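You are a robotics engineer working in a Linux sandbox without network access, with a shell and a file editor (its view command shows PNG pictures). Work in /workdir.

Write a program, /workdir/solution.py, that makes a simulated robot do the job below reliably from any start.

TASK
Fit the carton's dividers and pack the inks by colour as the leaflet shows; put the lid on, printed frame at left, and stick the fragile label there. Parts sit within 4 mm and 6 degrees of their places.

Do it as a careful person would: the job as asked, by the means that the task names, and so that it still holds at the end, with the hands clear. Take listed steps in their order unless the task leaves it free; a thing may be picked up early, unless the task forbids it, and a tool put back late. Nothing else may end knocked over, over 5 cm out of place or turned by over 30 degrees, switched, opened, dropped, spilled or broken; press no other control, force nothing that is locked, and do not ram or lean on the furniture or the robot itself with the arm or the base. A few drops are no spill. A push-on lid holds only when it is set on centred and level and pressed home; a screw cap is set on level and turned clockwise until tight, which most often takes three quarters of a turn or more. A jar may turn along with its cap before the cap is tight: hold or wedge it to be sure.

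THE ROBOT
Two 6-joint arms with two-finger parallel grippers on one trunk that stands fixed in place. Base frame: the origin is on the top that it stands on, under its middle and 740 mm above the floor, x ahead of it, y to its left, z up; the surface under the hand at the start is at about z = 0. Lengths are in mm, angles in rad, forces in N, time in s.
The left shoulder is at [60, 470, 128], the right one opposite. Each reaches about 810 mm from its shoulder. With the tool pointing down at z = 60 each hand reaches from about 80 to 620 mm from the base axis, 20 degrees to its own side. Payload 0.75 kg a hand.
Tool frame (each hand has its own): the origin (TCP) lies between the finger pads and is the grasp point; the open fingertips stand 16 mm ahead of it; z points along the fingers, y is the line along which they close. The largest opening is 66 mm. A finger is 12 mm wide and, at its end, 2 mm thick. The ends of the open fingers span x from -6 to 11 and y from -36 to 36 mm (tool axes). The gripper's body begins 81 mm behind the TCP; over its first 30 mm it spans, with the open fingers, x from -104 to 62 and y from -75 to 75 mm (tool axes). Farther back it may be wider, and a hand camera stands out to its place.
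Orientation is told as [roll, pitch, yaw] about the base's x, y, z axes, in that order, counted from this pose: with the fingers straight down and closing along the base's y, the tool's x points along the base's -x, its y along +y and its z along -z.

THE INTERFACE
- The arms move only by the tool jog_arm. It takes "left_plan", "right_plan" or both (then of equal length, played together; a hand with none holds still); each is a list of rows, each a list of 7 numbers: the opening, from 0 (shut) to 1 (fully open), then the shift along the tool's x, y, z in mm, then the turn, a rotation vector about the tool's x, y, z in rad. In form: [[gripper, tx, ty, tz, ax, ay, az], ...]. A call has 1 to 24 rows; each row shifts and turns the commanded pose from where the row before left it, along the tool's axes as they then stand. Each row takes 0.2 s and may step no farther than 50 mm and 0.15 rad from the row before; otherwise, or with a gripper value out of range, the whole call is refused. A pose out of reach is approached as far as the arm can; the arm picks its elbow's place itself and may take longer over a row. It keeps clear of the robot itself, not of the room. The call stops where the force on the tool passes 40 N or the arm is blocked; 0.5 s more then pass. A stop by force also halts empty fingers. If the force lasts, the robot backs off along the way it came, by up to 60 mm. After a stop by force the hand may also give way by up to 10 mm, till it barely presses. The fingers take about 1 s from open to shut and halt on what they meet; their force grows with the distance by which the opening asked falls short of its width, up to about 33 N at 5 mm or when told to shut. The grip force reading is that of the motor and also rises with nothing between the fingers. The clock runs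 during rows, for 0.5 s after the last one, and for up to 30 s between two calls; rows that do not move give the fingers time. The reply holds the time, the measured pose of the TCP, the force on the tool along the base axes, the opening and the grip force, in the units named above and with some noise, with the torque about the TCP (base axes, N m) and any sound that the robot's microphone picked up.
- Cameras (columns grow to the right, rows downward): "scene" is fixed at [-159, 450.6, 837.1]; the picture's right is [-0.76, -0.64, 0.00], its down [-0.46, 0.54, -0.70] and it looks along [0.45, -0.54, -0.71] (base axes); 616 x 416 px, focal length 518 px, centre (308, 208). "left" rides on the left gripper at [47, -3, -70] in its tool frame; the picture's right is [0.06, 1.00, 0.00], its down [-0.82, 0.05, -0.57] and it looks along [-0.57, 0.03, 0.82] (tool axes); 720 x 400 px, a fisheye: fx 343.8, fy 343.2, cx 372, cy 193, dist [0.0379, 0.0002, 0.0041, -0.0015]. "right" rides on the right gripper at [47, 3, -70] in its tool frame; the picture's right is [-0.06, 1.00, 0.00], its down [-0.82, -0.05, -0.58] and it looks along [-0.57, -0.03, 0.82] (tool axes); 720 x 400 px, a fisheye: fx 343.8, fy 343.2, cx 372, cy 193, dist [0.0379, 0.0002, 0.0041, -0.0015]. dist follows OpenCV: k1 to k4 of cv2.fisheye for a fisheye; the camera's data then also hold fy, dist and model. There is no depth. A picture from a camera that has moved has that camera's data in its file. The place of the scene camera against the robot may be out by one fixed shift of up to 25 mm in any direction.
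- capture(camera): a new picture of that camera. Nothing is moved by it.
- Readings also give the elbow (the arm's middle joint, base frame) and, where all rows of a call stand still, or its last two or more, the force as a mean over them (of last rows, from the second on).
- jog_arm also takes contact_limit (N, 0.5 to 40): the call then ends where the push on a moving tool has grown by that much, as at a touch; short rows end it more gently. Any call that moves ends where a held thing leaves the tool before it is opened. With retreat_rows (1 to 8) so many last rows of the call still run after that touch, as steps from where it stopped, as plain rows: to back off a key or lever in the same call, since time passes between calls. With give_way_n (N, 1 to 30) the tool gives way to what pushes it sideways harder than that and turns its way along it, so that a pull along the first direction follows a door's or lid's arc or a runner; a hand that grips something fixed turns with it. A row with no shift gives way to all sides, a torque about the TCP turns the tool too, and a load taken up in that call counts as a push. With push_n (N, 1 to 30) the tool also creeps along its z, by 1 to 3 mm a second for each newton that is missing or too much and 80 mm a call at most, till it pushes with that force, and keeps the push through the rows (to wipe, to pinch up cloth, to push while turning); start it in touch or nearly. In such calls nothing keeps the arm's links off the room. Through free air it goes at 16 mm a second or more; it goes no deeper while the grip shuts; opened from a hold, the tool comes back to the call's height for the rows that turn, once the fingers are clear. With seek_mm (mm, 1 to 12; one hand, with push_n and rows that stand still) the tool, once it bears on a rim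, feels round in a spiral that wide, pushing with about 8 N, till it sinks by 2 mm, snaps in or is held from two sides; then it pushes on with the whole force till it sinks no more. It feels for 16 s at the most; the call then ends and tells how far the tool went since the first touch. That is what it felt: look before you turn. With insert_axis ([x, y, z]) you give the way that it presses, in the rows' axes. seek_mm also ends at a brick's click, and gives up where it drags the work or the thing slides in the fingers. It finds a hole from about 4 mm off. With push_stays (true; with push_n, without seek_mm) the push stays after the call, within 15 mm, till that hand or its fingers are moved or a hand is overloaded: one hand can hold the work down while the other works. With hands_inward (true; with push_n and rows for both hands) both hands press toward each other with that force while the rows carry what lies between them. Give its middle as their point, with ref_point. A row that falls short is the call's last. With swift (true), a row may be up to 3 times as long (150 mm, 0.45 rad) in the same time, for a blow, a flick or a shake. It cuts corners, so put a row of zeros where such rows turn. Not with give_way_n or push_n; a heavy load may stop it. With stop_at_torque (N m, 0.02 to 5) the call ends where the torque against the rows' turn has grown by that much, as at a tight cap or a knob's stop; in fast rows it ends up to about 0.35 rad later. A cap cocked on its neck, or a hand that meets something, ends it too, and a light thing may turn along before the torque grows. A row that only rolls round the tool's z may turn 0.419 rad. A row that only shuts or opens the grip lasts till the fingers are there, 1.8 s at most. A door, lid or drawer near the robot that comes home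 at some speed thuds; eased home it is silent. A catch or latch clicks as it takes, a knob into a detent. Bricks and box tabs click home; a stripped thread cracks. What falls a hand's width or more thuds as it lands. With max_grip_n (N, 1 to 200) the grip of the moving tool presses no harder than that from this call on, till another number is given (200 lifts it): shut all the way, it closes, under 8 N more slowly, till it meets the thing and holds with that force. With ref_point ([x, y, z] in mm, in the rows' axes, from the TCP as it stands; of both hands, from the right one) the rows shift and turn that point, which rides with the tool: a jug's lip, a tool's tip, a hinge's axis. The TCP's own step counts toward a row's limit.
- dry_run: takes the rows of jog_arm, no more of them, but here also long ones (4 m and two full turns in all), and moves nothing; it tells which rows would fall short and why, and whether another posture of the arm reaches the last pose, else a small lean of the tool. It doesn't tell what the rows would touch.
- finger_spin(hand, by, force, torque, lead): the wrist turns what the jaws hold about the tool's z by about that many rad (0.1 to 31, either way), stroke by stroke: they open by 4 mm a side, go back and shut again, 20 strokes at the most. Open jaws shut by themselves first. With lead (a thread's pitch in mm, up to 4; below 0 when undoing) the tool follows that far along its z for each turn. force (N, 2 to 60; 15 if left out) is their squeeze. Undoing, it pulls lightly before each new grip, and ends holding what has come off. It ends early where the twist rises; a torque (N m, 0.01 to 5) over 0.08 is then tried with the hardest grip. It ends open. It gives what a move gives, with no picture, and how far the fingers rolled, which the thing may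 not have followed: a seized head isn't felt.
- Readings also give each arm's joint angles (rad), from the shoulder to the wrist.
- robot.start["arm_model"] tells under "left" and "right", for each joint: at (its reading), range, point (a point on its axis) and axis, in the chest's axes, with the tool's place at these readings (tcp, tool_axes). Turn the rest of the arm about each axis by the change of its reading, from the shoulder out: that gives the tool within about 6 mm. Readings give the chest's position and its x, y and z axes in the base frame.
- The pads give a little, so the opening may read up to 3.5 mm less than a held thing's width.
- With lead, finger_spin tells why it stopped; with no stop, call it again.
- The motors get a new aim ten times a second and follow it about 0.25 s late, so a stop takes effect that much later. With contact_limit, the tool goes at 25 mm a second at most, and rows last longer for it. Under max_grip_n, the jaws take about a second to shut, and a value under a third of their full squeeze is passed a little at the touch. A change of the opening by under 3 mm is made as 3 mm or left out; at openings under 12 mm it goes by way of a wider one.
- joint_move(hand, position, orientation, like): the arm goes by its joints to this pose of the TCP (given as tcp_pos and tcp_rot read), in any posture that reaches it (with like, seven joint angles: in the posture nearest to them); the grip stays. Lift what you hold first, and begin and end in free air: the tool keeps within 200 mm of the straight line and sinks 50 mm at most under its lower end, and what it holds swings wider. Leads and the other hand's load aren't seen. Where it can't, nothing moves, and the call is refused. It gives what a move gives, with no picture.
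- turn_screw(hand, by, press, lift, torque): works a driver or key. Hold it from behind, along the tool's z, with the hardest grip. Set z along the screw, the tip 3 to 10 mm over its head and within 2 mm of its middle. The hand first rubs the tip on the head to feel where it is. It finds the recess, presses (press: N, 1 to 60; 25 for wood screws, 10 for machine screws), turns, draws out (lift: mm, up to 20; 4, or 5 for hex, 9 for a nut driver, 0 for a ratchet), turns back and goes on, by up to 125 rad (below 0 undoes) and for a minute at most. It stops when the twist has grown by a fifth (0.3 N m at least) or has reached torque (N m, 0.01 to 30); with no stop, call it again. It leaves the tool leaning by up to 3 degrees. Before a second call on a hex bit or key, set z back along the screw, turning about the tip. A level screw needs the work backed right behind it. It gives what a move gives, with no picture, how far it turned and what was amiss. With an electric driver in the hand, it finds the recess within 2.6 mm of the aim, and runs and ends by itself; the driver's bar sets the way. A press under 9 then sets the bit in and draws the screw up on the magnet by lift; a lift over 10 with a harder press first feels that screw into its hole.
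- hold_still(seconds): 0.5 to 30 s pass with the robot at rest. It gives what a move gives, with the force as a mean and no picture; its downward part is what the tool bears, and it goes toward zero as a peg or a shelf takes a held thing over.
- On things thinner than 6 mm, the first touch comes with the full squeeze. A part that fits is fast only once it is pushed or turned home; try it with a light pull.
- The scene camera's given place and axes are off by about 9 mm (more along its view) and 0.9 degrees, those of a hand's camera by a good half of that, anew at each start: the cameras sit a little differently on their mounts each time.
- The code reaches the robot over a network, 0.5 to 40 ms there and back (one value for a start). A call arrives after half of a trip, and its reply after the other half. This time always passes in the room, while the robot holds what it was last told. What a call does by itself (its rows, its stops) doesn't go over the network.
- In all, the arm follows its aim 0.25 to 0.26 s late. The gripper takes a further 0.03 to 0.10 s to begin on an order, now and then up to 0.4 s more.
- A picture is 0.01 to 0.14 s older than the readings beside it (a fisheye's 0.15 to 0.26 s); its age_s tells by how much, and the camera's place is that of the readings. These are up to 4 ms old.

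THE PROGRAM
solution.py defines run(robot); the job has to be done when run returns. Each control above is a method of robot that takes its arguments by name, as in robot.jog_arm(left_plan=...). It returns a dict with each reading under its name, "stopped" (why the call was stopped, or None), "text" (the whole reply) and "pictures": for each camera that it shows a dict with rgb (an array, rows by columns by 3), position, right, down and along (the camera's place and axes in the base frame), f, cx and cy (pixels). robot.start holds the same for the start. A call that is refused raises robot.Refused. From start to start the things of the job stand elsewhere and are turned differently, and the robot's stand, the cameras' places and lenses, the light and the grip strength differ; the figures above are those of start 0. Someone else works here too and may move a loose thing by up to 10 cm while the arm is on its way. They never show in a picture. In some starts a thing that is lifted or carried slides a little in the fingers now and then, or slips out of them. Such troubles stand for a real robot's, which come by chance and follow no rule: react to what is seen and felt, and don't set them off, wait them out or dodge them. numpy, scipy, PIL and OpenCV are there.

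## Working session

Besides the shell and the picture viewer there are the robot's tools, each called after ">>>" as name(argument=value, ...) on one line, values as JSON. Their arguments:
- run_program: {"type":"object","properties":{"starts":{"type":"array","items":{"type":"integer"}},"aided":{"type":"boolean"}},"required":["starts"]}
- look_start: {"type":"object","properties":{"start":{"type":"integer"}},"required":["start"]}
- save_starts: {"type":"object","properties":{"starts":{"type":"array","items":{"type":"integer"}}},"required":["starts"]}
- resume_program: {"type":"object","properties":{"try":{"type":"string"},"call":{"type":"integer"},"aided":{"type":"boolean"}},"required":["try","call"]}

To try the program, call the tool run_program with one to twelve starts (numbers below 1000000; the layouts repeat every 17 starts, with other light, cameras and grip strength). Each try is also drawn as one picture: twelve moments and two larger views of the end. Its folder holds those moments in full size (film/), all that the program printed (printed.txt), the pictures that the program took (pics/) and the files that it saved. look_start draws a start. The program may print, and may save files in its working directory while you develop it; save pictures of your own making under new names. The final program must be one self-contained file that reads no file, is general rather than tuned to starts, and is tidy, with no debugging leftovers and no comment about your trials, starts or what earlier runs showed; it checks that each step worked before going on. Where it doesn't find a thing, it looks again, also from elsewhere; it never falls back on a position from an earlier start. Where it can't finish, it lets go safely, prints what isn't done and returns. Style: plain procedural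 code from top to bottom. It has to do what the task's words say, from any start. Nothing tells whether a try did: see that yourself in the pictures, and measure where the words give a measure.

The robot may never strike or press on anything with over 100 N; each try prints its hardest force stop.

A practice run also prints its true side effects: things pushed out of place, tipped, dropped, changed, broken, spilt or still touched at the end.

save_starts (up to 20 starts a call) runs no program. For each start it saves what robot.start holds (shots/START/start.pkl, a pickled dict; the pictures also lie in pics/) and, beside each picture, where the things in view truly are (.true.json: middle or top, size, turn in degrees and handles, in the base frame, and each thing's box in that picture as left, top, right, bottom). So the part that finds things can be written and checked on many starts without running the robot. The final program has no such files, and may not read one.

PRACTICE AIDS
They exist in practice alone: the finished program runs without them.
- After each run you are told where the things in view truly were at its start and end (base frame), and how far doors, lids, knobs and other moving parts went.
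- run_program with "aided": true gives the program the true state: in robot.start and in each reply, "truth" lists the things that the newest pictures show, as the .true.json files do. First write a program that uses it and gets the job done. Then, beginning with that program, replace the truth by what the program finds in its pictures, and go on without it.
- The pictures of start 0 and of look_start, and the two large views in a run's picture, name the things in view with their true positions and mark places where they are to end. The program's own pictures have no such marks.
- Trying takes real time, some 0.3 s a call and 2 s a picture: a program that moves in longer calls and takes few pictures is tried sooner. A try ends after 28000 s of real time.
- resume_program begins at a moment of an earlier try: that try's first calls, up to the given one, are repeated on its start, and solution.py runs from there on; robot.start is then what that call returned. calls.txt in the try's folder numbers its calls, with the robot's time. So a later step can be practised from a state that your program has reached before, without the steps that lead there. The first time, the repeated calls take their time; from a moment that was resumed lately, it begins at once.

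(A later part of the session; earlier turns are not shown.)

```bash
cd /workdir && cat src/20_see.py
```

```text
# ---------------------------------------------------------------- pictures

def project(lens, points):
    """Pixels of points given in the camera's frame (fisheye)."""
    off_axis = np.hypot(points[..., 0], points[..., 1]) + 1e-9
    angle = np.arctan2(off_axis, points[..., 2])
    scale = angle * np.polyval([*lens["dist"][::-1], 1], angle ** 2) / off_axis
    return points[..., :2] * scale[..., None] * (lens["f"], lens["fy"]) + (lens["cx"], lens["cy"])


def sample(image, pixels):
    grid = pixels.reshape(len(pixels), -1, 2).astype(np.float32)
    return cv2.remap(image, grid, None, cv2.INTER_LINEAR).reshape(pixels.shape[:-1] + image.shape[2:])


def camera(shot):
    errors = arms[shot["hand"]]["errors"]
    return true_tool(shot["hand"], shot["q"], errors) @ mount(shot["hand"], errors)


def pixels_of(shot, points):
    return project(shot["lens"], carried(inv(camera(shot)), points))


def grid(xs, ys, z):
    return np.stack(np.broadcast_arrays(xs[:, None], ys[None, :], float(z)), -1)


def capture(hand):
    lens = world["robot"].capture(camera=hand)["pictures"][hand]
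    return {"hand": hand, "q": joints(hand), "opening": world["reply"][hand + "_opening"], "lens": lens}


def develop(shot):
    """Masks the hand's own fingers out and evens out the colours by those of the table."""
    lens, hand = shot["lens"], shot["hand"]
    rgb = np.asarray(lens["rgb"], np.float32)
    free = np.zeros(rgb.shape[:2], np.uint8)
    free[3:-3, 3:-3] = 1
    rim = np.vstack([np.linspace(a, b, 12) for a, b in zip(FINGER_RIM, FINGER_RIM[1:])])
    for side in (-1, 1):
        finger = (rim + (0, shot["opening"] / 2, 0)) * (1, side, 1)
        line = project(lens, carried(inv(mount(hand, arms[hand]["errors"])), finger))
        cv2.fillPoly(free, [np.vstack([line, (lens["cx"] + side * 900, 900)]).astype(np.int32)], 0)
    shot["free"] = cv2.erode(free, np.ones((5, 5), np.uint8)).astype(np.float32)
    spots = pixels_of(shot, grid(np.arange(100, 600, 5), np.arange(-560, 400, 5), 0))
    seen = sample(rgb, spots)[sample(shot["free"], spots) > 0.99]
    seen = seen[(seen[:, 1] > 1.04 * seen[:, 0]) & (seen[:, 1] > seen[:, 2]) & (seen[:, 1] > 50)]
    if len(seen) > 200:
        arms[hand]["gain"] = (TABLE_COLOUR / np.median(seen, 0)).astype(np.float32)
    shot["image"] = rgb * arms[hand]["gain"]
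    return shot


def likeness(shot, pixels):
    """The picture redrawn, bright where it has the colour of these pixels or a lighter shade of it."""
    colour = np.median(sample(shot["image"], pixels), 0) + 1
    change = shot["image"] - colour
    change -= np.maximum(change @ colour, 0)[..., None] * colour / (colour @ colour)
    return dict(shot, image=-norm(change, axis=2, keepdims=True) * np.ones(3, np.float32))


def has_colour(image, colour):
    hue, saturation, value = np.moveaxis(cv2.cvtColor(image, cv2.COLOR_RGB2HSV), 2, 0)
    mean_hue, hue_range, saturations, values = COLOURS[colour]
    return ((np.abs(wrapped(hue - mean_hue, 360)) <= hue_range) & (saturation >= saturations[0])
            & (saturation <= saturations[1]) & (value >= values[0]) & (value <= values[1]))


# ---------------------------------------------------------------- finding things roughly, by colour

def gaps(points, others):
    """Distance from each point to the nearest of these things."""
    nearest = np.full(points.shape[:-1], 999.0)
    for other in others:
        local = carried(inv(other["pose"]), points)
        for x, y, length, width, rounding, height in KINDS[other["kind"]]["bodies"]:
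            aside = norm(np.maximum(np.abs(local[..., :2] - (x, y)) - (length / 2, width / 2), 0), axis=-1) - rounding
            beyond = np.maximum(local[..., 2] - height, -local[..., 2] if other.get("askew") else 0)
            nearest = np.minimum(nearest, np.hypot(np.maximum(aside, 0), np.maximum(beyond, 0)))
    return nearest


def apart_from(thing):
    """All things but this one and those that go with it."""
    return [other for other in things if other is not thing and other.get("holder") is not thing]


def facing_like(place, model):
    """The pose, or the pose turned half round, whichever heads more like the model."""
    return place if np.cos(heading(place) - heading(model)) > 0 else place @ upright(0, 0, 0, np.pi)


def search(shots, thing, centre=(390, -50), reach=(340, 590)):
    """The best upright pose of a thing by the outline of its colour."""
    kind = KINDS[thing["kind"]]
    cell, foot = kind["cell"], thing["pose"][2, 3] if "pose" in thing and not thing.get("askew") else kind["foot"]
    xs, ys = (np.arange(c - r, c + r, cell) for c, r in zip(centre, reach))
    votes, views = 0, 0
    for shot in shots:
        mask = has_colour(shot["image"], thing["colour"]).astype(np.float32)
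        levels = [pixels_of(shot, grid(xs, ys, foot + z)) for z in kind["levels"]]
        seen = np.min([sample(shot["free"], level) for level in levels], 0)
        votes += seen * (2 * np.min([sample(mask, level) for level in levels], 0) - 1)
        views += seen
    untaken = gaps(grid(xs, ys, foot + kind["levels"][0]), apart_from(thing)) > 5
    votes = np.where(untaken, votes / np.maximum(views, min(len(shots), 3)), kind.get("covered", -1)).astype(np.float32)
    corners = [np.array([[-1, -1], [-1, 1], [1, 1], [1, -1]]) * (length / 2, width / 2) + (x, y)
               for x, y, length, width in kind["plan"]]
    half = int(norm(corners, axis=2).max() / cell) + 7
    best = (None, -9)
    for yaw in np.radians(np.arange(0, kind["period"], 5)):
        turned = np.round(np.dot(corners, upright(0, 0, 0, yaw)[:2, :2].T)[..., ::-1] / cell + half).astype(np.int32)
        inside, hull = np.zeros((2, 2 * half + 1, 2 * half + 1), np.float32)
        cv2.fillPoly(inside, list(turned), 1)
        cv2.fillConvexPoly(hull, cv2.convexHull(np.vstack(turned)), 1)
        ring = cv2.dilate(hull, np.ones((9, 9))) - cv2.dilate(hull, np.ones((3, 3)))
        match = cv2.filter2D(votes, -1, inside / inside.sum() - ring / ring.sum(), borderType=cv2.BORDER_CONSTANT) / 2
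        i, j = np.unravel_index(match.argmax(), match.shape)
        if match[i, j] > best[1]:
            best = (upright(xs[i], ys[j], foot, yaw), match[i, j])
    return facing_like(best[0], thing["pose"]) if "pose" in thing and kind["period"] == 180 else best[0]


def skin(thing):
    """Points all over a bottle or the lid, their outward normals, the colours that it has, and which of them each point has."""
    if thing["kind"] == "lid":
        cube = np.array(list(np.ndindex(3, 3, 3))) - 1.0
        faces = [(0.94 * spot + 0.06 * out, out) for out in cube[norm(cube, axis=1) == 1] for spot in cube[cube @ out == 1]]
        rows = [[*((spot + UP) * LID / 2), *out, 0] for spot, out in faces if norm(spot - UP) > 0.1]
        rows += [[*((spot + UP) * LID / 2 + 10 * out), *(-spot[2] * out), 2] for spot, out in faces if spot[2] and not out[2]]
        rows, colours = np.array(rows + [[x, 0, 75, *UP, 1] for x in (-26, -13, 0, 13, 26)]), ("white", "black", "tinted")
    else:
        rings = [(9, 78, 1), (11.7, 76.5, 1), (11.7, 69, 1), (11.7, 62.5, 1), (17, 47, 2), (19, 38, 1), (19, 34.5, 1), (19, 30, 0),
                 (19, 22, 0), (19, 14.5, 0), (18.5, 4, 2)]
        rows = np.array([[radius * x, radius * y, z, *(UP if radius < 10 else (x, y, 0.4 * (z > 40))), colour] for radius, z, colour in rings
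                         for x, y in zip(np.cos(np.arange(12) * np.pi / 6), np.sin(np.arange(12) * np.pi / 6))])
        colours = ("pale", thing["colour"], "glass")
    return rows[:, :3], rows[:, 3:6], colours, rows[:, 6:] == np.arange(len(colours))


def colour_fits(shots, masks, thing, middles, turns):
    """How well a thing in each of these poses fits the colours of the pictures, by 1 a picture at most."""
    points, normals, _, painted = skin(thing)
    turns, total = turns.as_matrix(), 0
    spots = np.einsum("kij,nj->kni", turns, points - UP * MIDDLE) + middles[:, None]
    for shot, mask in zip(shots, masks):
        toward = np.einsum("kij,ki->kj", turns, camera(shot)[:3, 3] - middles)
        facing = np.clip(toward @ normals.T / norm(toward, axis=1)[:, None], 0, 0.5)
        shares = np.einsum("kn,knc,nc->kc", facing, sample(mask, pixels_of(shot, spots)), painted) / (facing @ painted + 0.3)
        total += shares.prod(1)
    lowest, solid = spots[..., 2].min(1), [other for other in apart_from(thing) if other["kind"] not in ("label", "bottle")]
    return total * ((gaps(middles, solid) > 8) & (lowest > -3) & (lowest < 90) & (middles[:, 0] < FAR_EDGE + 15))


def colour_masks(shot, thing):
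    """Where a picture shows each of a thing's colours, leaving out the other things of its colour."""
    masks = np.dstack([has_colour(shot["image"], colour) for colour in skin(thing)[2]]) * shot["free"][..., None]
    for other in apart_from(thing):
        if other.get("colour") == thing["colour"]:
            corners = [(x * (length / 2 + rounding), y * (width / 2 + rounding), z * height) for x in (-1, 1) for y in (-1, 1)
                       for z in (0, 1) for _, _, length, width, rounding, height in KINDS[other["kind"]]["bodies"]]
            cv2.fillConvexPoly(masks, cv2.convexHull(pixels_of(shot, carried(other["pose"], corners)).astype(np.int32)), 0)
    return masks


def search_askew(shots, thing, spread):
    """The pose, at any tilt, in which a bottle or the lid fits the pictures best, and that fit. Many poses are tried,
    near where it was and flat on the table farther off. The best ones are varied by less and less."""
    masks, last = [colour_masks(shot, thing) for shot in shots], middle_of(thing)[:2]
    is_lid, chance = thing["kind"] == "lid", np.random.default_rng(0)
    flat = Rotation.from_rotvec(chance.uniform(0, 2 * np.pi, (24000, 1)) * UP) * Rotation.from_rotvec((0, 0 if is_lid else np.pi / 2, 0))
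    turns = Rotation.concatenate([Rotation.random(12000, chance), flat])
    middles = np.r_[np.c_[chance.normal(last, 50, (12000, 2)), chance.uniform(10, 120, 12000)],
                    np.c_[chance.normal(last, spread, (24000, 2)), chance.uniform(*(MIDDLE, 130) if is_lid else (19, 22), 24000)]]
    for scale in 0.72 ** np.arange(10):
        blurred = [cv2.GaussianBlur(mask, (0, 0), 1.5 + 4 * scale) for mask in masks]
        fits = np.concatenate([colour_fits(shots, blurred, thing, middles[k:k + 3000], turns[k:k + 3000])
                               for k in range(0, len(middles), 3000)])
        best = np.argsort(-fits)[:int(10 + 150 * scale)]
        found = pose(middles[best[0]], turns[best[0]].as_rotvec()) @ pose(-UP * MIDDLE), fits[best[0]]
        parents, sway = np.resize(best, 3000), scale * (np.arange(3000) >= len(best))[:, None]
        middles = middles[parents] + sway * chance.normal(0, 9, (3000, 3))
        turns = Rotation.from_rotvec(sway * chance.normal(0, 0.15 if is_lid else 0.35, (3000, 3))) * turns[parents]
    return found


def middle_of(thing, share=0.6):
    return carried(thing["pose"], UP * KINDS[thing["kind"]]["bodies"][-1][5] * share)


def is_over(point, thing, margin=0):
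    """Whether a point lies over a thing's outline, or within a margin of it."""
    return np.all(np.abs(carried(inv(thing["pose"]), point)[:2]) < np.divide(KINDS[thing["kind"]]["plan"][0][2:], 2) + margin)


# ---------------------------------------------------------------- finding things exactly, by their edges

def edge(start, end, outward, contrast, pitch=4.0):
    """Points along an edge, a row each: place, direction, outward side, and the colour mix that falls across it."""
    length = norm(np.subtract(end, start))
    places = np.linspace(start, end, max(2, int(length / pitch)) + 2)[1:-1]
    return np.c_[places, np.tile(np.r_[np.subtract(end, start) / length, outward, contrast], (len(places), 1))]


def box_edges(eye, size, contrast, top_contrast=None, foot=0.0, bottom=True, pitch=4.0):
    """Silhouette of a box seen from eye, with the near edges of its top if these show."""
    low = np.array([[1, 1, 0], [-1, 1, 0], [-1, -1, 0], [1, -1, 0]]) * np.divide(size, 2) + UP * foot
    high, normals = low + UP * size[2], np.array([[0, 1, 0], [-1, 0, 0], [0, -1, 0], [1, 0, 0]])
    facing = np.sum((eye - high) * normals, 1) / norm(eye - high, axis=1)
    found = []
    for a in range(-1, 3):
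        if facing[a] <= 0:
            found.append(edge(high[a], high[a + 1], normals[a], contrast, pitch))
        elif bottom:
            found.append(edge(low[a], low[a + 1], normals[a] - UP, contrast, pitch))
        if facing[a] > 0.15 and top_contrast is not None:
            found.append(edge(high[a], high[a + 1], normals[a], top_contrast, pitch))
        if facing[a] * facing[a - 1] < 0 and size[2] > 10:
            found.append(edge(low[a], high[a], normals[a] + normals[a - 1], contrast, pitch))
    return np.vstack(found)


def cap_edges(eye, ink):
    """The silhouette of a bottle's cap: its two sides, and the far part of its top's rim."""
    toward, grazing = np.arctan2(eye[1], eye[0]), np.arccos(min(1, CAP_RADIUS / np.hypot(*eye[:2])))
    angles = toward + np.r_[grazing, -grazing, np.linspace(1.45, 2 * np.pi - 1.45, 18)]
    sides, rim = np.split(np.c_[np.cos(angles), np.sin(angles), 0 * angles], [2])
    return ([edge(out * CAP_RADIUS + 61 * UP, out * CAP_RADIUS + 78 * UP, out, ink, 2.5) for out in sides]
            + [np.c_[rim * CAP_RADIUS + 78 * UP, np.cross(UP, rim), rim, np.tile(ink + 0.3 * BRIGHT, (len(rim), 1))]])


def divider_edges(eye, length):
    edges = box_edges(eye, (length, 3, 46), BRIGHT, BRIGHT, bottom=False, pitch=3.0)
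    in_slot = (length > 100) & (np.abs(wrapped(edges[:, 0], PITCH)) < 6) & (np.abs(edges[:, 0]) < 60)
    ends = edges[:, 5] != 0
    edges[ends, 9:] = CARD
    return edges[~in_slot & ~(ends & (edges[:, 2] < 15))]


def outline(thing, eye):
    """The edges of a thing that show from eye, all in the thing's own frame."""
    kind = thing["kind"]
    if kind == "fingers":
        found = []
        for side in (-1, 1):
            a, b, c, d = (FINGER + (0, thing["opening"] / 2, 0)) * (1, side, 1)
            found += [edge(a, b, (1, 0, 0), -BRIGHT, 2), edge(b, c, (0, -side, 0), -BRIGHT, 1),
                      edge(c, d, (0, -side, 0), -BRIGHT, 2)]
    elif kind == "carton":
        found = [box_edges(eye, CARTON, CARD, BRIGHT)]
        found += [edge((-85, s * 43.5, 55), (85, s * 43.5, 55), (0, -s, 0), BRIGHT) for s in (-1, 1)]
    elif kind == "rack":
        found = [divider_edges(eye - (0, y, 0), length) + np.eye(12)[1] * y for _, y, length, _ in KINDS[kind]["plan"]]
    elif "gripped at" in thing:
        edges = box_edges(eye, (*KINDS[kind]["plan"][0][2:], 46), BRIGHT, pitch=3.0)
        found = [edges[(np.abs(edges[:, 0] - thing["gripped at"]) > 14) | (edges[:, 2] < 20)]]
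    elif "divider" in kind:
        found = [divider_edges(eye, KINDS[kind]["plan"][0][2])]
    elif kind == "bottle":
        found = cap_edges(eye, INK[thing["colour"]])
    elif kind == "lid":
        found = [box_edges(eye, LID, WHITE, BRIGHT), box_edges(eye, (64, 10, 7.5), -BRIGHT, foot=67.5, pitch=2.0)]
    else:
        found = [box_edges(1000 * UP, LABEL, INK["red"], pitch=2.0)]
    return np.vstack(found)


def edge_pixels(shot, thing, seen_as):
    """The thing's edge points that can be seen, with their pixels and outward normals in the picture."""
    edges = outline(thing, inv(seen_as)[:3, 3])
    pixels, along, out = (project(shot["lens"], carried(seen_as, edges[:, :3] + 0.1 * step))
                          for step in (0, edges[:, 3:6], edges[:, 6:9]))
    normals = (along - pixels)[:, ::-1] * (1, -1)
    normals *= (np.sign(np.sum(normals * (out - pixels), 1)) / (norm(normals, axis=1) + 1e-12))[:, None]
    shows = (sample(shot["free"], pixels) > 0.99) & (norm(along - pixels, axis=1) > 0.012)
    return edges[shows], pixels[shows], normals[shows], shows.mean()


def edge_offsets(shot, edges, pixels, normals, span):
    """How far along its normal the picture's edge lies from each point, and whether there is one."""
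    steps = np.arange(-span - 1, span + 1.1, 0.5)
    line = pixels[:, None] + steps[:, None] * normals[:, None]
    across = (normals[:, ::-1] * (1, -1))[:, None]
    profile = np.einsum("nsc,nc->ns", sum(sample(shot["image"], line + k * across) for k in (-1.5, 0, 1.5)) / 3, edges[:, 9:])
    fall = (profile[:, :-2] - profile[:, 2:]) * (sample(shot["free"], line[:, 1:-1]) > 0.99)
    before, here, after, steps = fall[:, :-2], fall[:, 1:-1], fall[:, 2:], steps[2:-2]
    merit = (here >= before) * (here > after) * np.sqrt(np.maximum(here, 0)) * np.exp(-0.5 * (steps / span) ** 2)
    pick = np.arange(len(edges)), merit.argmax(1)
    between = 0.25 * (before - after)[pick] / np.minimum((before - 2 * here + after)[pick], -1e-6)
    return steps[pick[1]] + between, (merit[pick] > 0) & (here[pick] > 4)


def sight(shot, thing, guess, spread, depth=0.0):
    """Fits a thing's edges in a picture, from a guess of its pose in the camera's frame that is good to
    spread (mm and rad in its own axes) and to the share depth of its distance. None if it is not there."""
    doubt = np.c_[np.diag(spread), depth * np.r_[inv(guess)[:3, 3], 0, 0, 0]]
    seen_as, chance = guess, np.random.default_rng(0)
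    for blur, scale in ((4, 1), (3, 0.5), (2, 0.25), (1.2, 0.1)):
        edges, _, normals, _ = edge_pixels(shot, thing, seen_as)
        if len(edges) < 12:
            return None
        edges, normals = edges[::len(edges) // 100 + 1], normals[::len(edges) // 100 + 1]
        trials = np.vstack([np.zeros(6), scale * chance.normal(size=(500, 7)) @ doubt.T])
        points = edges[:, :3] + trials[:, None, :3] + np.cross(trials[:, None, 3:], edges[:, :3])
        pixels, image = project(shot["lens"], carried(seen_as, points)), cv2.GaussianBlur(shot["image"], (0, 0), blur)
        fall = np.einsum("knc,nc->kn", sample(image, pixels - blur * normals) - sample(image, pixels + blur * normals), edges[:, 9:])
        merit = np.sum(np.tanh(fall / 30) * (sample(shot["free"], pixels) > 0.99), 1)
        seen_as = seen_as @ pose(*np.split(trials[merit.argmax()], 2))
    prior = block_diag(inv(doubt @ doubt.T), 1 / 0.4 ** 2)
    for span in (6, 4, 3, 2, 2):
        edges, pixels, normals, share = edge_pixels(shot, thing, seen_as)
        if len(edges) < 12:
            return None
        offsets, found = edge_offsets(shot, edges, pixels, normals, span)
        slopes = [np.sum((project(shot["lens"], carried(seen_as @ pose(*np.split(step, 2)), edges[:, :3])) - pixels) * normals, 1)
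                  for step in 1e-4 * np.eye(6)]
        slopes = np.c_[np.transpose(slopes) / 1e-4, np.ones(len(edges))]
        so_far, step = np.r_[twist(inv(guess) @ seen_as), 0], np.zeros(7)
        for _ in range(4):
            weighted = slopes.T * found / (1 + (3 * (offsets - slopes @ step) / span) ** 2) ** 2
            step = np.linalg.solve(weighted @ slopes + prior, weighted @ offsets - prior @ so_far)
        seen_as = seen_as @ pose(step[:3], step[3:6])
    fit = np.mean(found & (np.abs(offsets - slopes @ step) < 1))
    covariance = inv(weighted @ slopes + np.diag([1e-4] * 3 + [1] * 3 + [prior[6, 6]]))[:6, :6]
    return {"shot": shot, "thing": thing, "seen_as": seen_as, "covariance": covariance, "fit": fit, "share": share}
```

```bash
cd /workdir && cat src/30_cal.py src/40_plan.py
```

```text
# ---------------------------------------------------------------- calibration

def misfit(sighting, expected):
    """A sighting's distance from the pose expected in the camera's frame, in standard deviations."""
    if "weight" not in sighting:
        turn = sighting["seen_as"][:3, :3].T
        sway = np.r_[np.cross(inv(sighting["seen_as"])[:3, 3], turn.T).T, turn] * 0.002
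        sighting["weight"] = inv(np.linalg.cholesky(sighting["covariance"] + sway @ sway.T + np.diag([0.3] * 3 + [4e-6] * 3)))
    return sighting["weight"] @ twist(inv(sighting["seen_as"]) @ expected)


def calibrate(sightings, marks):
    """Finds the arms' errors, and the places of the things in marks, that agree best with all sightings."""
    before = [thing["pose"] for thing in marks]

    def residuals(values):
        for hand, errors in zip(SIDE, np.split(values[:36], 2)):
            arms[hand]["errors"] = errors * ERROR_SPREAD
        for thing, old, (x, y, yaw) in zip(marks, before, values[36:].reshape(-1, 3)):
            thing["pose"] = old @ upright(10 * x, 10 * y, 0, 0.05 * yaw)
        found = [values[:36], 0.1 * values[36:]]
        for sighting in sightings:
            shot = sighting["shot"]
            if sighting["thing"]["kind"] == "fingers":
                expected = inv(mount(shot["hand"], arms[shot["hand"]]["errors"]))
            else:
                expected = inv(camera(shot)) @ sighting["thing"]["pose"]
            found.append(misfit(sighting, expected))
        return np.concatenate(found)

    values = np.r_[arms["left"]["errors"] / ERROR_SPREAD, arms["right"]["errors"] / ERROR_SPREAD, np.zeros(3 * len(marks))]
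    for loss in ("soft_l1", "cauchy"):
        values = least_squares(residuals, values, loss=loss, f_scale=2.5, max_nfev=12, ftol=1e-3).x
    return residuals(values)[len(values):].reshape(-1, 6)


def sight_fingers(shots):
    """The fingers stand still in a hand's pictures, so they show cleanly in the mean of these."""
    hand = shots[0]["hand"]
    image = np.minimum(np.mean([shot["lens"]["rgb"] for shot in shots], 0), 90).astype(np.float32)
    shot = dict(shots[0], image=image, free=np.pad(np.ones_like(image[3:-3, 3:-3, 0]), 3))
    fingers = {"kind": "fingers", "opening": shot["opening"]}
    return sight(shot, fingers, inv(mount(hand, arms[hand]["errors"])), (7, 7, 7, 0.02, 0.02, 0.02))


# ---------------------------------------------------------------- keeping track of the things

def quality(sighting):
    """The share of a sighting's edge points that fit, marked down if little of the thing shows."""
    return sighting["fit"] * min(1, sighting["share"] / 0.45) if sighting else 0


def sight_at(shot, thing, place, doubt=3.0):
    """A sighting of a thing that stands upright near that place, or None."""
    return sight(shot, thing, inv(camera(shot)) @ place, (doubt, doubt, 1.5, 0.01, 0.01, doubt / 100), 0.005)


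def good_sightings(shots, thing, place):
    return [sighting for sighting in (sight_at(shot, thing, place, 5) for shot in shots) if quality(sighting) > 0.85]


def standing(sightings, near):
    """The upright pose, as high as near, that agrees best with the sightings."""
    def residuals(values):
        return np.concatenate([misfit(sighting, inv(camera(sighting["shot"])) @ near @ upright(*values[:2], 0, values[2]))
                               for sighting in sightings] + [[values[2]]])
    x, y, yaw = least_squares(residuals, np.zeros(3), loss="soft_l1", f_scale=2.5).x
    return near @ upright(x, y, 0, yaw)


def put_at(thing, place):
    """Notes a thing's new pose; what sits in it goes along."""
    thing["pose"] = place
    for other in things:
        if other.get("holder") is thing:
            put_at(other, place @ other["seat"])


def is_vacant(thing, place):
    """Whether a thing that seems to stand at a place is not just a part of some other thing there."""
    kind = KINDS[thing["kind"]]
    x, y, length, _ = kind["plan"][0]
    ridge = grid(x + np.linspace(-0.5, 0.5, 9) * length, np.array([y]), kind["levels"][-1] + 5)
    return np.median(gaps(carried(place, ridge), apart_from(thing))) > 8


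def refresh(shot, thing, least):
    """Finds a thing in a picture: where it was, with at least that quality, or else clearly nearby.
    Tells whether that worked."""
    place, sighting = thing["pose"], sight_at(shot, thing, thing["pose"])
    first = quality(sighting)  # DEV
    if quality(sighting) < 0.85:
        other_place = search([shot], thing, place[:2, 3], (230, 230))
        other = sight_at(shot, thing, other_place, 5)
        if quality(other) > quality(sighting) + 0.08 and is_vacant(thing, standing([other], other_place)):
            place, sighting = other_place, other
    log("      refresh", thing["name"], "%.2f %.2f" % (first, quality(sighting)), "moved %.1f" % (distance(standing([sighting], place), thing["pose"]) if sighting else -1))
    if quality(sighting) < (least if distance(place, thing["pose"]) < 15 else 0.75):
        return False
    put_at(thing, standing([sighting], place))
    return True


def redness(sighting, points):
    """How much redder than its ground the print at these points of a thing is; None if they are hidden."""
    shot = sighting["shot"]
    pixels = project(shot["lens"], carried(sighting["seen_as"], points))
    if np.mean(sample(shot["free"], pixels)) < 0.9:
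        return None
    colours = sample(shot["image"], pixels) + 8
    return np.diff(np.percentile(np.log(colours[..., 0] / colours[..., 1]), [25, 90]))[0]


def print_side(sighting):
    """Above zero if the thing's red print shows on the side where it belongs, below zero if on the other."""
    if sighting["thing"]["kind"] == "carton":
        points, out = grid(np.arange(-84, 80, 1.5), np.arange(6, 30, 1.5), -46.5)[..., [0, 2, 1]], np.array([0, -1, 0])
    else:
        points, out = grid(np.arange(46, 86, 2), np.arange(-20, 21, 2), 50), UP
    eye, total = inv(sighting["seen_as"])[:3, 3], 0
    for sign in (1, -1):
        turn = np.array([sign, sign, 1])
        sight_line = eye - points.mean((0, 1)) * turn
        red = redness(sighting, points * turn)
        if red is not None and sight_line @ (out * turn) > 0.2 * norm(sight_line):
            total += sign * np.clip(red / 0.04 - 2, -1, 1)
    return total


def print_round(place, sightings):
    """The pose of the carton or the lid, turned half round if its print shows on the wrong side."""
    log("      print", sum(map(print_side, sightings)))
    return place @ upright(0, 0, 0, np.pi * (sum(map(print_side, sightings)) < 0))


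def add_things(kind, colour, count, shots):
    """Enters the things of a kind that the pictures show best, and gives their sightings."""
    known, tried = len(things), []
    while len(tried) < count + 2 and sum(len(seen) > 3 for _, seen in tried) < count:
        thing = {"kind": kind, "colour": colour, "name": colour + " ink" if kind == "bottle" else kind}
        thing["pose"] = search(shots, thing)
        tried.append((thing, good_sightings(shots, thing, thing["pose"])))
        things.append(thing)
    world.setdefault("dbg", []).append([len(t[1]) for t in tried])
    best = [(thing, seen) for thing, seen in sorted(tried, key=lambda pair: -len(pair[1]))[:count] if seen]
    things[known:] = [thing for thing, _ in best]
    if len(best) < count:
        raise Stuck("not found: " + tried[0][0]["name"])
    for thing, seen in best:
        thing["pose"] = standing(seen, thing["pose"])
    return [sighting for _, seen in best for sighting in seen]


def take_pictures(shift):
    shots = []
    for hand, side in SIDE.items():
        for x, y, z, yaw, lean in SURVEY[hand]:
            travel(hand, pointing((x + shift, y - side * shift, z), yaw - side * shift / 100, lean))
            shots.append(capture(hand))
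        park(hand)
    return shots


def read_table(shots):
    """Calibrates both arms and finds every thing of the job."""
    things[:] = [{"kind": "trunk", "pose": np.eye(4)}]
    sightings = [sight_fingers([shot for shot in shots if shot["hand"] == hand]) for hand in SIDE]
    calibrate(sightings, [])
    carton, rough = {"kind": "carton", "colour": "card"}, []
    for shot in shots:
        place = search([develop(shot)], carton)
        sighting = sight(shot, carton, inv(camera(shot)) @ place, (8, 8, 3, 0.06, 0.06, 0.08), 0.08)
        if quality(sighting) > 0.88:
            rough.append(sighting)
            carton.setdefault("pose", place)
    if len({sighting["shot"]["hand"] for sighting in rough}) < 2:
        raise Stuck("not found: carton")
    calibrate(sightings + rough, [carton])

    for kind, colour in (("carton", "card"), ("rack", "card"), ("label", "red"), ("lid", "white")):
        sightings += add_things(kind, colour, 1, shots)
        world[kind] = things[-1]
    calibrate(sightings, things[1:])
    for thing in (world["carton"], world["lid"]):
        thing["pose"] = print_round(thing["pose"], [sighting for sighting in sightings if sighting["thing"] is thing])
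    world["label"]["pose"] = facing_like(world["label"]["pose"], upright(0, 0, 0, -np.pi / 2))
    world["feeder"] = {"kind": "feeder", "holder": world["label"], "seat": upright(0, 46, -KINDS["label"]["foot"])}
    things.append(world["feeder"])
    put_at(world["label"], world["label"]["pose"])
    for _, y, length, _ in KINDS["rack"]["plan"]:
        kind = "long divider" if length > 100 else "short divider"
        things.append({"kind": kind, "name": kind, "colour": "card", "pose": world["rack"]["pose"] @ upright(0, y, 0)})
    for colour in INK:
        add_things("bottle", colour, 2, shots)
    world["mat"] = {"kind": "mat", "colour": "navy"}
    world["mat"]["pose"] = search(shots, world["mat"], world["carton"]["pose"][:2, 3], (200, 300))


# ---------------------------------------------------------------- choosing grips, places and viewpoints

def comfort(hand, tool, opening, others, via=None):
    """How well a tool pose, reached by way of another, suits: the room round the hand, less marks for strain.
    Below -50 if it won't do."""
    above = readings_for(hand, raised(tool, 10) if via is None else via)
    q, top = readings_for(hand, tool, above), readings_for(hand, lifted(hand, tool, 175))
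    if not (within_limits(q) and within_limits(above) and within_limits(top)) or abs(q[5] - above[5]) > np.pi:
        return -1000
    centres, radii = hand_balls(tool, opening)
    room = min(np.min(gaps(centres, others) - radii), np.min(centres[:, 2] - radii))
    cramped = max(0, 6 - np.min(gaps(centres, [GUARD]) - radii))
    beyond = np.max(centres[:, 0] + radii - 0.4 * centres[:, 2] - FAR_EDGE)
    strain = 30 * max(0, 0.9 - above[2]) + 15 * max(0, 0.45 - abs(q[4])) + 0.3 * abs(q[5]) + 2 * abs(q[3])
    return min(room, 12) - 100 * (room < 0) - np.clip(beyond / 4, 0, 12) - 2.5 * cramped - strain


def gripping(point, yaw, lean, roll=0.0):
    """Tool pose with the middle of the pads at that point."""
    return pointing(point, yaw, lean) @ pose(turn=(0, 0, roll)) @ pose(-PAD)


def grips(thing):
    """The ways to handle a thing: tool poses in its own frame for taking and for putting it, and a mark for
    awkwardness. The label is pinched by a free corner, and laid with its far part touching down first."""
    kind, both = thing["kind"], (0, np.pi)
    if kind == "label":
        return [(gripping((-13 * side, -27, 0), side * (yaw - np.pi / 2) + np.pi / 2, lean, roll),
                 gripping((-10 * side, -28, 12), side * (yaw + 0.016 - np.pi / 2) + np.pi / 2, 1.15, roll), 4 * yaw + 40 * (1.4 - lean))
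                for side in (1, -1) for yaw in (0.3, 0.55, 0.8, 1.05) for lean in (1.4, 1.22) for roll in (-np.pi / 2, np.pi / 2)]
    if kind == "bottle" and thing.get("askew"):
        return [(gripping((0, 0, 68), 0, lean * way),) * 2 + (10 * abs(lean - 0.87),)
                for way in (1, -1) for lean in (0.1, 0.45, 0.8, 1.05, 1.3, 1.57, 1.95)]
    if kind == "bottle":
        ways = [((0, 0, 68), 0, lean) for lean in (-0.4, 0, 0.2, 0.4, 0.6)]
    elif kind == "long divider":
        ways = [((0, 0, 37), 0, lean) for lean in (0.3, 0.6)]
    elif kind == "short divider":
        ways = [((x, 0, 38), 0, lean) for x in (-21, 21) for lean in (0, 0.3, 0.6)]
    elif kind == "lid":
        ways = [((x, 0, 68), yaw, lean) for x in (0, -16, 16) for yaw in both for lean in (0, 0.25, 0.5, 0.75)]
    else:
        ways = [((0, y, 45), yaw, lean) for y in (-45, 45) for yaw in both for lean in (0, 0.3, 0.6)]
    return [(gripping(*way), gripping(*way), 8 * abs(way[2]) + abs(way[0][0]) / 4) for way in ways]


def alike(kind):
    """The turns after which a thing looks the same."""
    count = 18 if kind == "bottle" else 2 if "divider" in kind else 1
    return [upright(0, 0, 0, 2 * np.pi * k / count) for k in range(count)]


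def way_in(way, goal):
    """The poses by which a thing comes to its goal."""
    return [raised(goal @ pose((x, 0, 0), (0, -tilt, 0)), z) for x, z, tilt in way]


def putting_comfort(hand, thing, goal, grip):
    kind, tool = KINDS[thing["kind"]], raised(goal @ grip, 5 if thing["kind"] == "label" else 0)
    bent_back = thing["kind"] == "bottle" and readings_for(hand, tool)[4] < 0
    return comfort(hand, tool, kind["width"] + 10, apart_from(thing), way_in(kind["way_in"], goal)[0] @ grip) - 6 * bent_back


def choose(thing, goal):
    """The best hand and grip for bringing a thing to a goal, and which way round to count it at both ends.
    Grips like those that have failed on it are marked down. For a fallen thing the fingers may brush its neighbours."""
    kind, best = KINDS[thing["kind"]], {"mark": -116 if thing.get("askew") else -50}
    others, turns = [other for other in things if other is not thing], alike(thing["kind"])
    for hand in SIDE:
        for grip, putting_grip, awkward in grips(thing):
            tools = [thing["pose"] @ turn @ grip for turn in turns]
            taking = [comfort(hand, tool, gape(thing), others, raised(tool, kind["rise"]))
                      - 6 * sum(distance(tool, failed) < 25 for failed in thing.get("failed", [])) for tool in tools]
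            if max(taking) + 12 < best["mark"]:
                continue
            putting = [putting_comfort(hand, thing, goal @ turn, putting_grip) for turn in turns]
            mark = max(taking) + max(putting) - awkward
            if mark > best["mark"]:
                best = {"mark": mark, "thing": thing, "hand": hand, "grip": grip, "putting grip": putting_grip,
                        "turn from": turns[np.argmax(taking)], "turn to": turns[np.argmax(putting)]}
    return best


def gape(thing):
    """How wide the fingers open to take a thing."""
    return KINDS[thing["kind"]]["width"] + (16 if thing["kind"] == "label" else 24)


def room_for(thing, place, others):
    """How far from the others a thing would stand at a place."""
    _, _, length, width, rounding, _ = KINDS[thing["kind"]]["bodies"][0]
    foot = grid(np.linspace(-0.5, 0.5, 9) * length, np.linspace(-0.5, 0.5, 5) * width, 0)
    return gaps(carried(place, foot), others).min() - rounding


def carton_goal():
    """Where to pack the carton: on the mat, its print toward the robot, clear of things, in easy reach of both
    arms, and where it leaves the way to the label open once its lid is on."""
    carton, lid, (mat_x, mat_y) = world["carton"], world["lid"], world["mat"]["pose"][:2, 3]
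    places = [upright(mat_x + x, mat_y + y, 3, -np.pi / 2) for x in (-35, -20, -5, 10) for y in range(-80, 81, 10)]
    marks = [min(room_for(carton, place, apart_from(carton)), 25) - norm(place[:2, 3] - (260, -15)) / 8 for place in places]
    everything = list(things)
    for k, place in enumerate(places):
        closed = dict(lid, pose=raised(place, LID_SEAT))
        things[:] = [things[0], world["rack"], world["label"], world["feeder"]]
        marks[k] += max(choose(lid, closed["pose"])["mark"], -10) / 3
        things.append(closed)
        marks[k] += choose(world["label"], label_goal(closed))["mark"]
    things[:] = everything
    return places[np.argmax(marks)]


def label_goal(lid):
    return lid["pose"] @ upright(FRAME_X, 0, LID[2])


def free_places(thing, room):
    """The poses on the table in which a thing would have that much room all round, the nearest first."""
    others = apart_from(thing) + [world["mat"], GUARD]
    places = [upright(x, y, 0, yaw) for x in range(140, 441, 30) for y in range(-460, 221, 30) for yaw in np.arange(8) * np.pi / 4]
    return sorted((place for place in places if room_for(thing, place, others) > room), key=lambda place: distance(place, thing["pose"]))


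def stopover(thing, goal):
    """A free place on the table to which a thing can be brought, and from there on to its goal."""
    best = (-50, None)
    for place in free_places(thing, 12):
        start, thing["pose"] = thing["pose"], place
        onward = choose(thing, goal)["mark"]
        thing["pose"] = start
        if onward > best[0]:
            best = max(best, (min(onward, choose(thing, place)["mark"]), place), key=lambda pair: pair[0])
        if best[0] > 8:
            break
    if best[1] is None:
        raise Stuck("no grip reaches the " + thing["name"])
    return best[1]


def viewpoint(hand, point, reach, yaw, lean):
    """The tool pose from which the camera sees a point between the open fingers, that far away."""
    return pointing(point, yaw, lean) @ pose(-carried(mount(hand, arms[hand]["errors"]), reach * np.array([0, -0.1, 1])))


def views(hand, point, nearest, yaw):
    """Takes pictures of a point, as many as are asked for: from close by, then from farther off and from other sides."""
    arms[hand]["opening"] = FULL_OPENING
    for reach, side in ((nearest, 0), (290, 0), (290, 1.6), (330, -1.6), (330, np.pi)):
        ways = [(turn, lean) for turn in np.radians(np.arange(-180, 180, 20)) for lean in (0, 0.25, 0.5)]
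        tools = [viewpoint(hand, point, reach, yaw + side + turn, lean) for turn, lean in ways]
        marks = [comfort(hand, tool, FULL_OPENING, things) - 5 * abs(turn) - 14 * lean for tool, (turn, lean) in zip(tools, ways)]
        if max(marks) > -50 and travel(hand, tools[np.argmax(marks)]):
            yield develop(capture(hand))


def find_standing(shots, thing, *area):
    """Whether several pictures show a thing standing upright on the table, the mat or the carton's floor. Notes where."""
    place = search(shots, thing, *area)
    place[2, 3] = FLOOR * sum(is_over(place[:3, 3], world[base]) for base in ("mat", "carton"))
    seen = good_sightings(shots, thing, place)
    log("NOTE standing", thing["name"], len(seen), len(shots), place[:3, 3])
    if len(seen) > 2:
        place = standing(seen, place)
        thing.update(pose=print_round(place, seen) if thing["kind"] == "lid" else place, askew=False)
    return len(seen) > 2


def find_fallen(thing):
    """Finds a bottle or the lid however it has come to lie. Pictures round its last place, or else of the whole
    table, give a guess; pictures round that guess settle it. Gives the last picture."""
    thing["holder"], wide = None, False
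    for _ in range(6):
        last, hand = middle_of(thing), "left" if thing["pose"][1, 3] > 60 else "right"
        shots = [develop(shot) for shot in take_pictures(0)] if wide else list(views(hand, last, 220, SIDE[hand] * 0.9))
        for shot in shots: keep("fallen", shot, thing)
        if not shots:
            break
        if find_standing(shots, thing) if wide else find_standing(shots, thing, last[:2], (230, 230)):
            truth_dump(thing)
            return shots[-1]
        place, fit = search_askew(shots, thing, 250 if wide else 100)
        log("NOTE askew", thing["name"], len(shots), "fit %.2f" % fit, carried(place, UP * 39), "tilt %.0f yaw %.0f" % (np.degrees(np.arccos(place[2, 2])), np.degrees(np.arctan2(place[1, 2], place[0, 2]))))
        truth_dump(thing)
        fit /= 1.6 if thing["kind"] == "lid" else 1
        if fit > 0.2:
            thing.update(pose=facing_like(place, thing["pose"]), askew=True)
        settled = not wide and norm(middle_of(thing) - last) < 60
        if settled and fit > 1:
            return shots[-1]
        wide = settled
    raise Stuck("lost sight of the " + thing["name"])


def look_at(hand, thing, yaw=None, least=0.62):
    """Finds a thing anew, and gives the picture."""
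    yaw, thing["seen by"] = heading(tool_now(hand)) + np.pi if yaw is None else yaw, hand
    for shot in views(hand, middle_of(thing, 0.8), KINDS[thing["kind"]]["view"], yaw):
        keep("look", shot, thing)
        if refresh(shot, thing, least):
            return shot
    if thing["kind"] not in ("bottle", "lid"):
        raise Stuck("lost sight of the " + thing["name"])
    return find_fallen(thing)


def watch(hand, point, reach, attempt=0):
    """Takes a picture, from the side, of what the other hand does at that point; each attempt from another angle."""
    yaws = np.roll((1.0, 1.2, 1.4, 1.7, 2.0, 0.6), 3 * (attempt % 2))
    posts = [viewpoint(hand, point, reach, SIDE[hand] * yaw, lean) for yaw in yaws for lean in (0.5, 0.35)]
    marks = [comfort(hand, post, FULL_OPENING, things) + min(0, hand_gap(post, tool_now(OTHER[hand])) - 40) - k
             for k, post in enumerate(posts)]
    arms[hand]["opening"] = FULL_OPENING
    if max(marks) > -50 and distance(tool_now(hand), posts[np.argmax(marks)]) > 15:
        travel(hand, posts[np.argmax(marks)], make_way=False)
    return develop(capture(hand))
```

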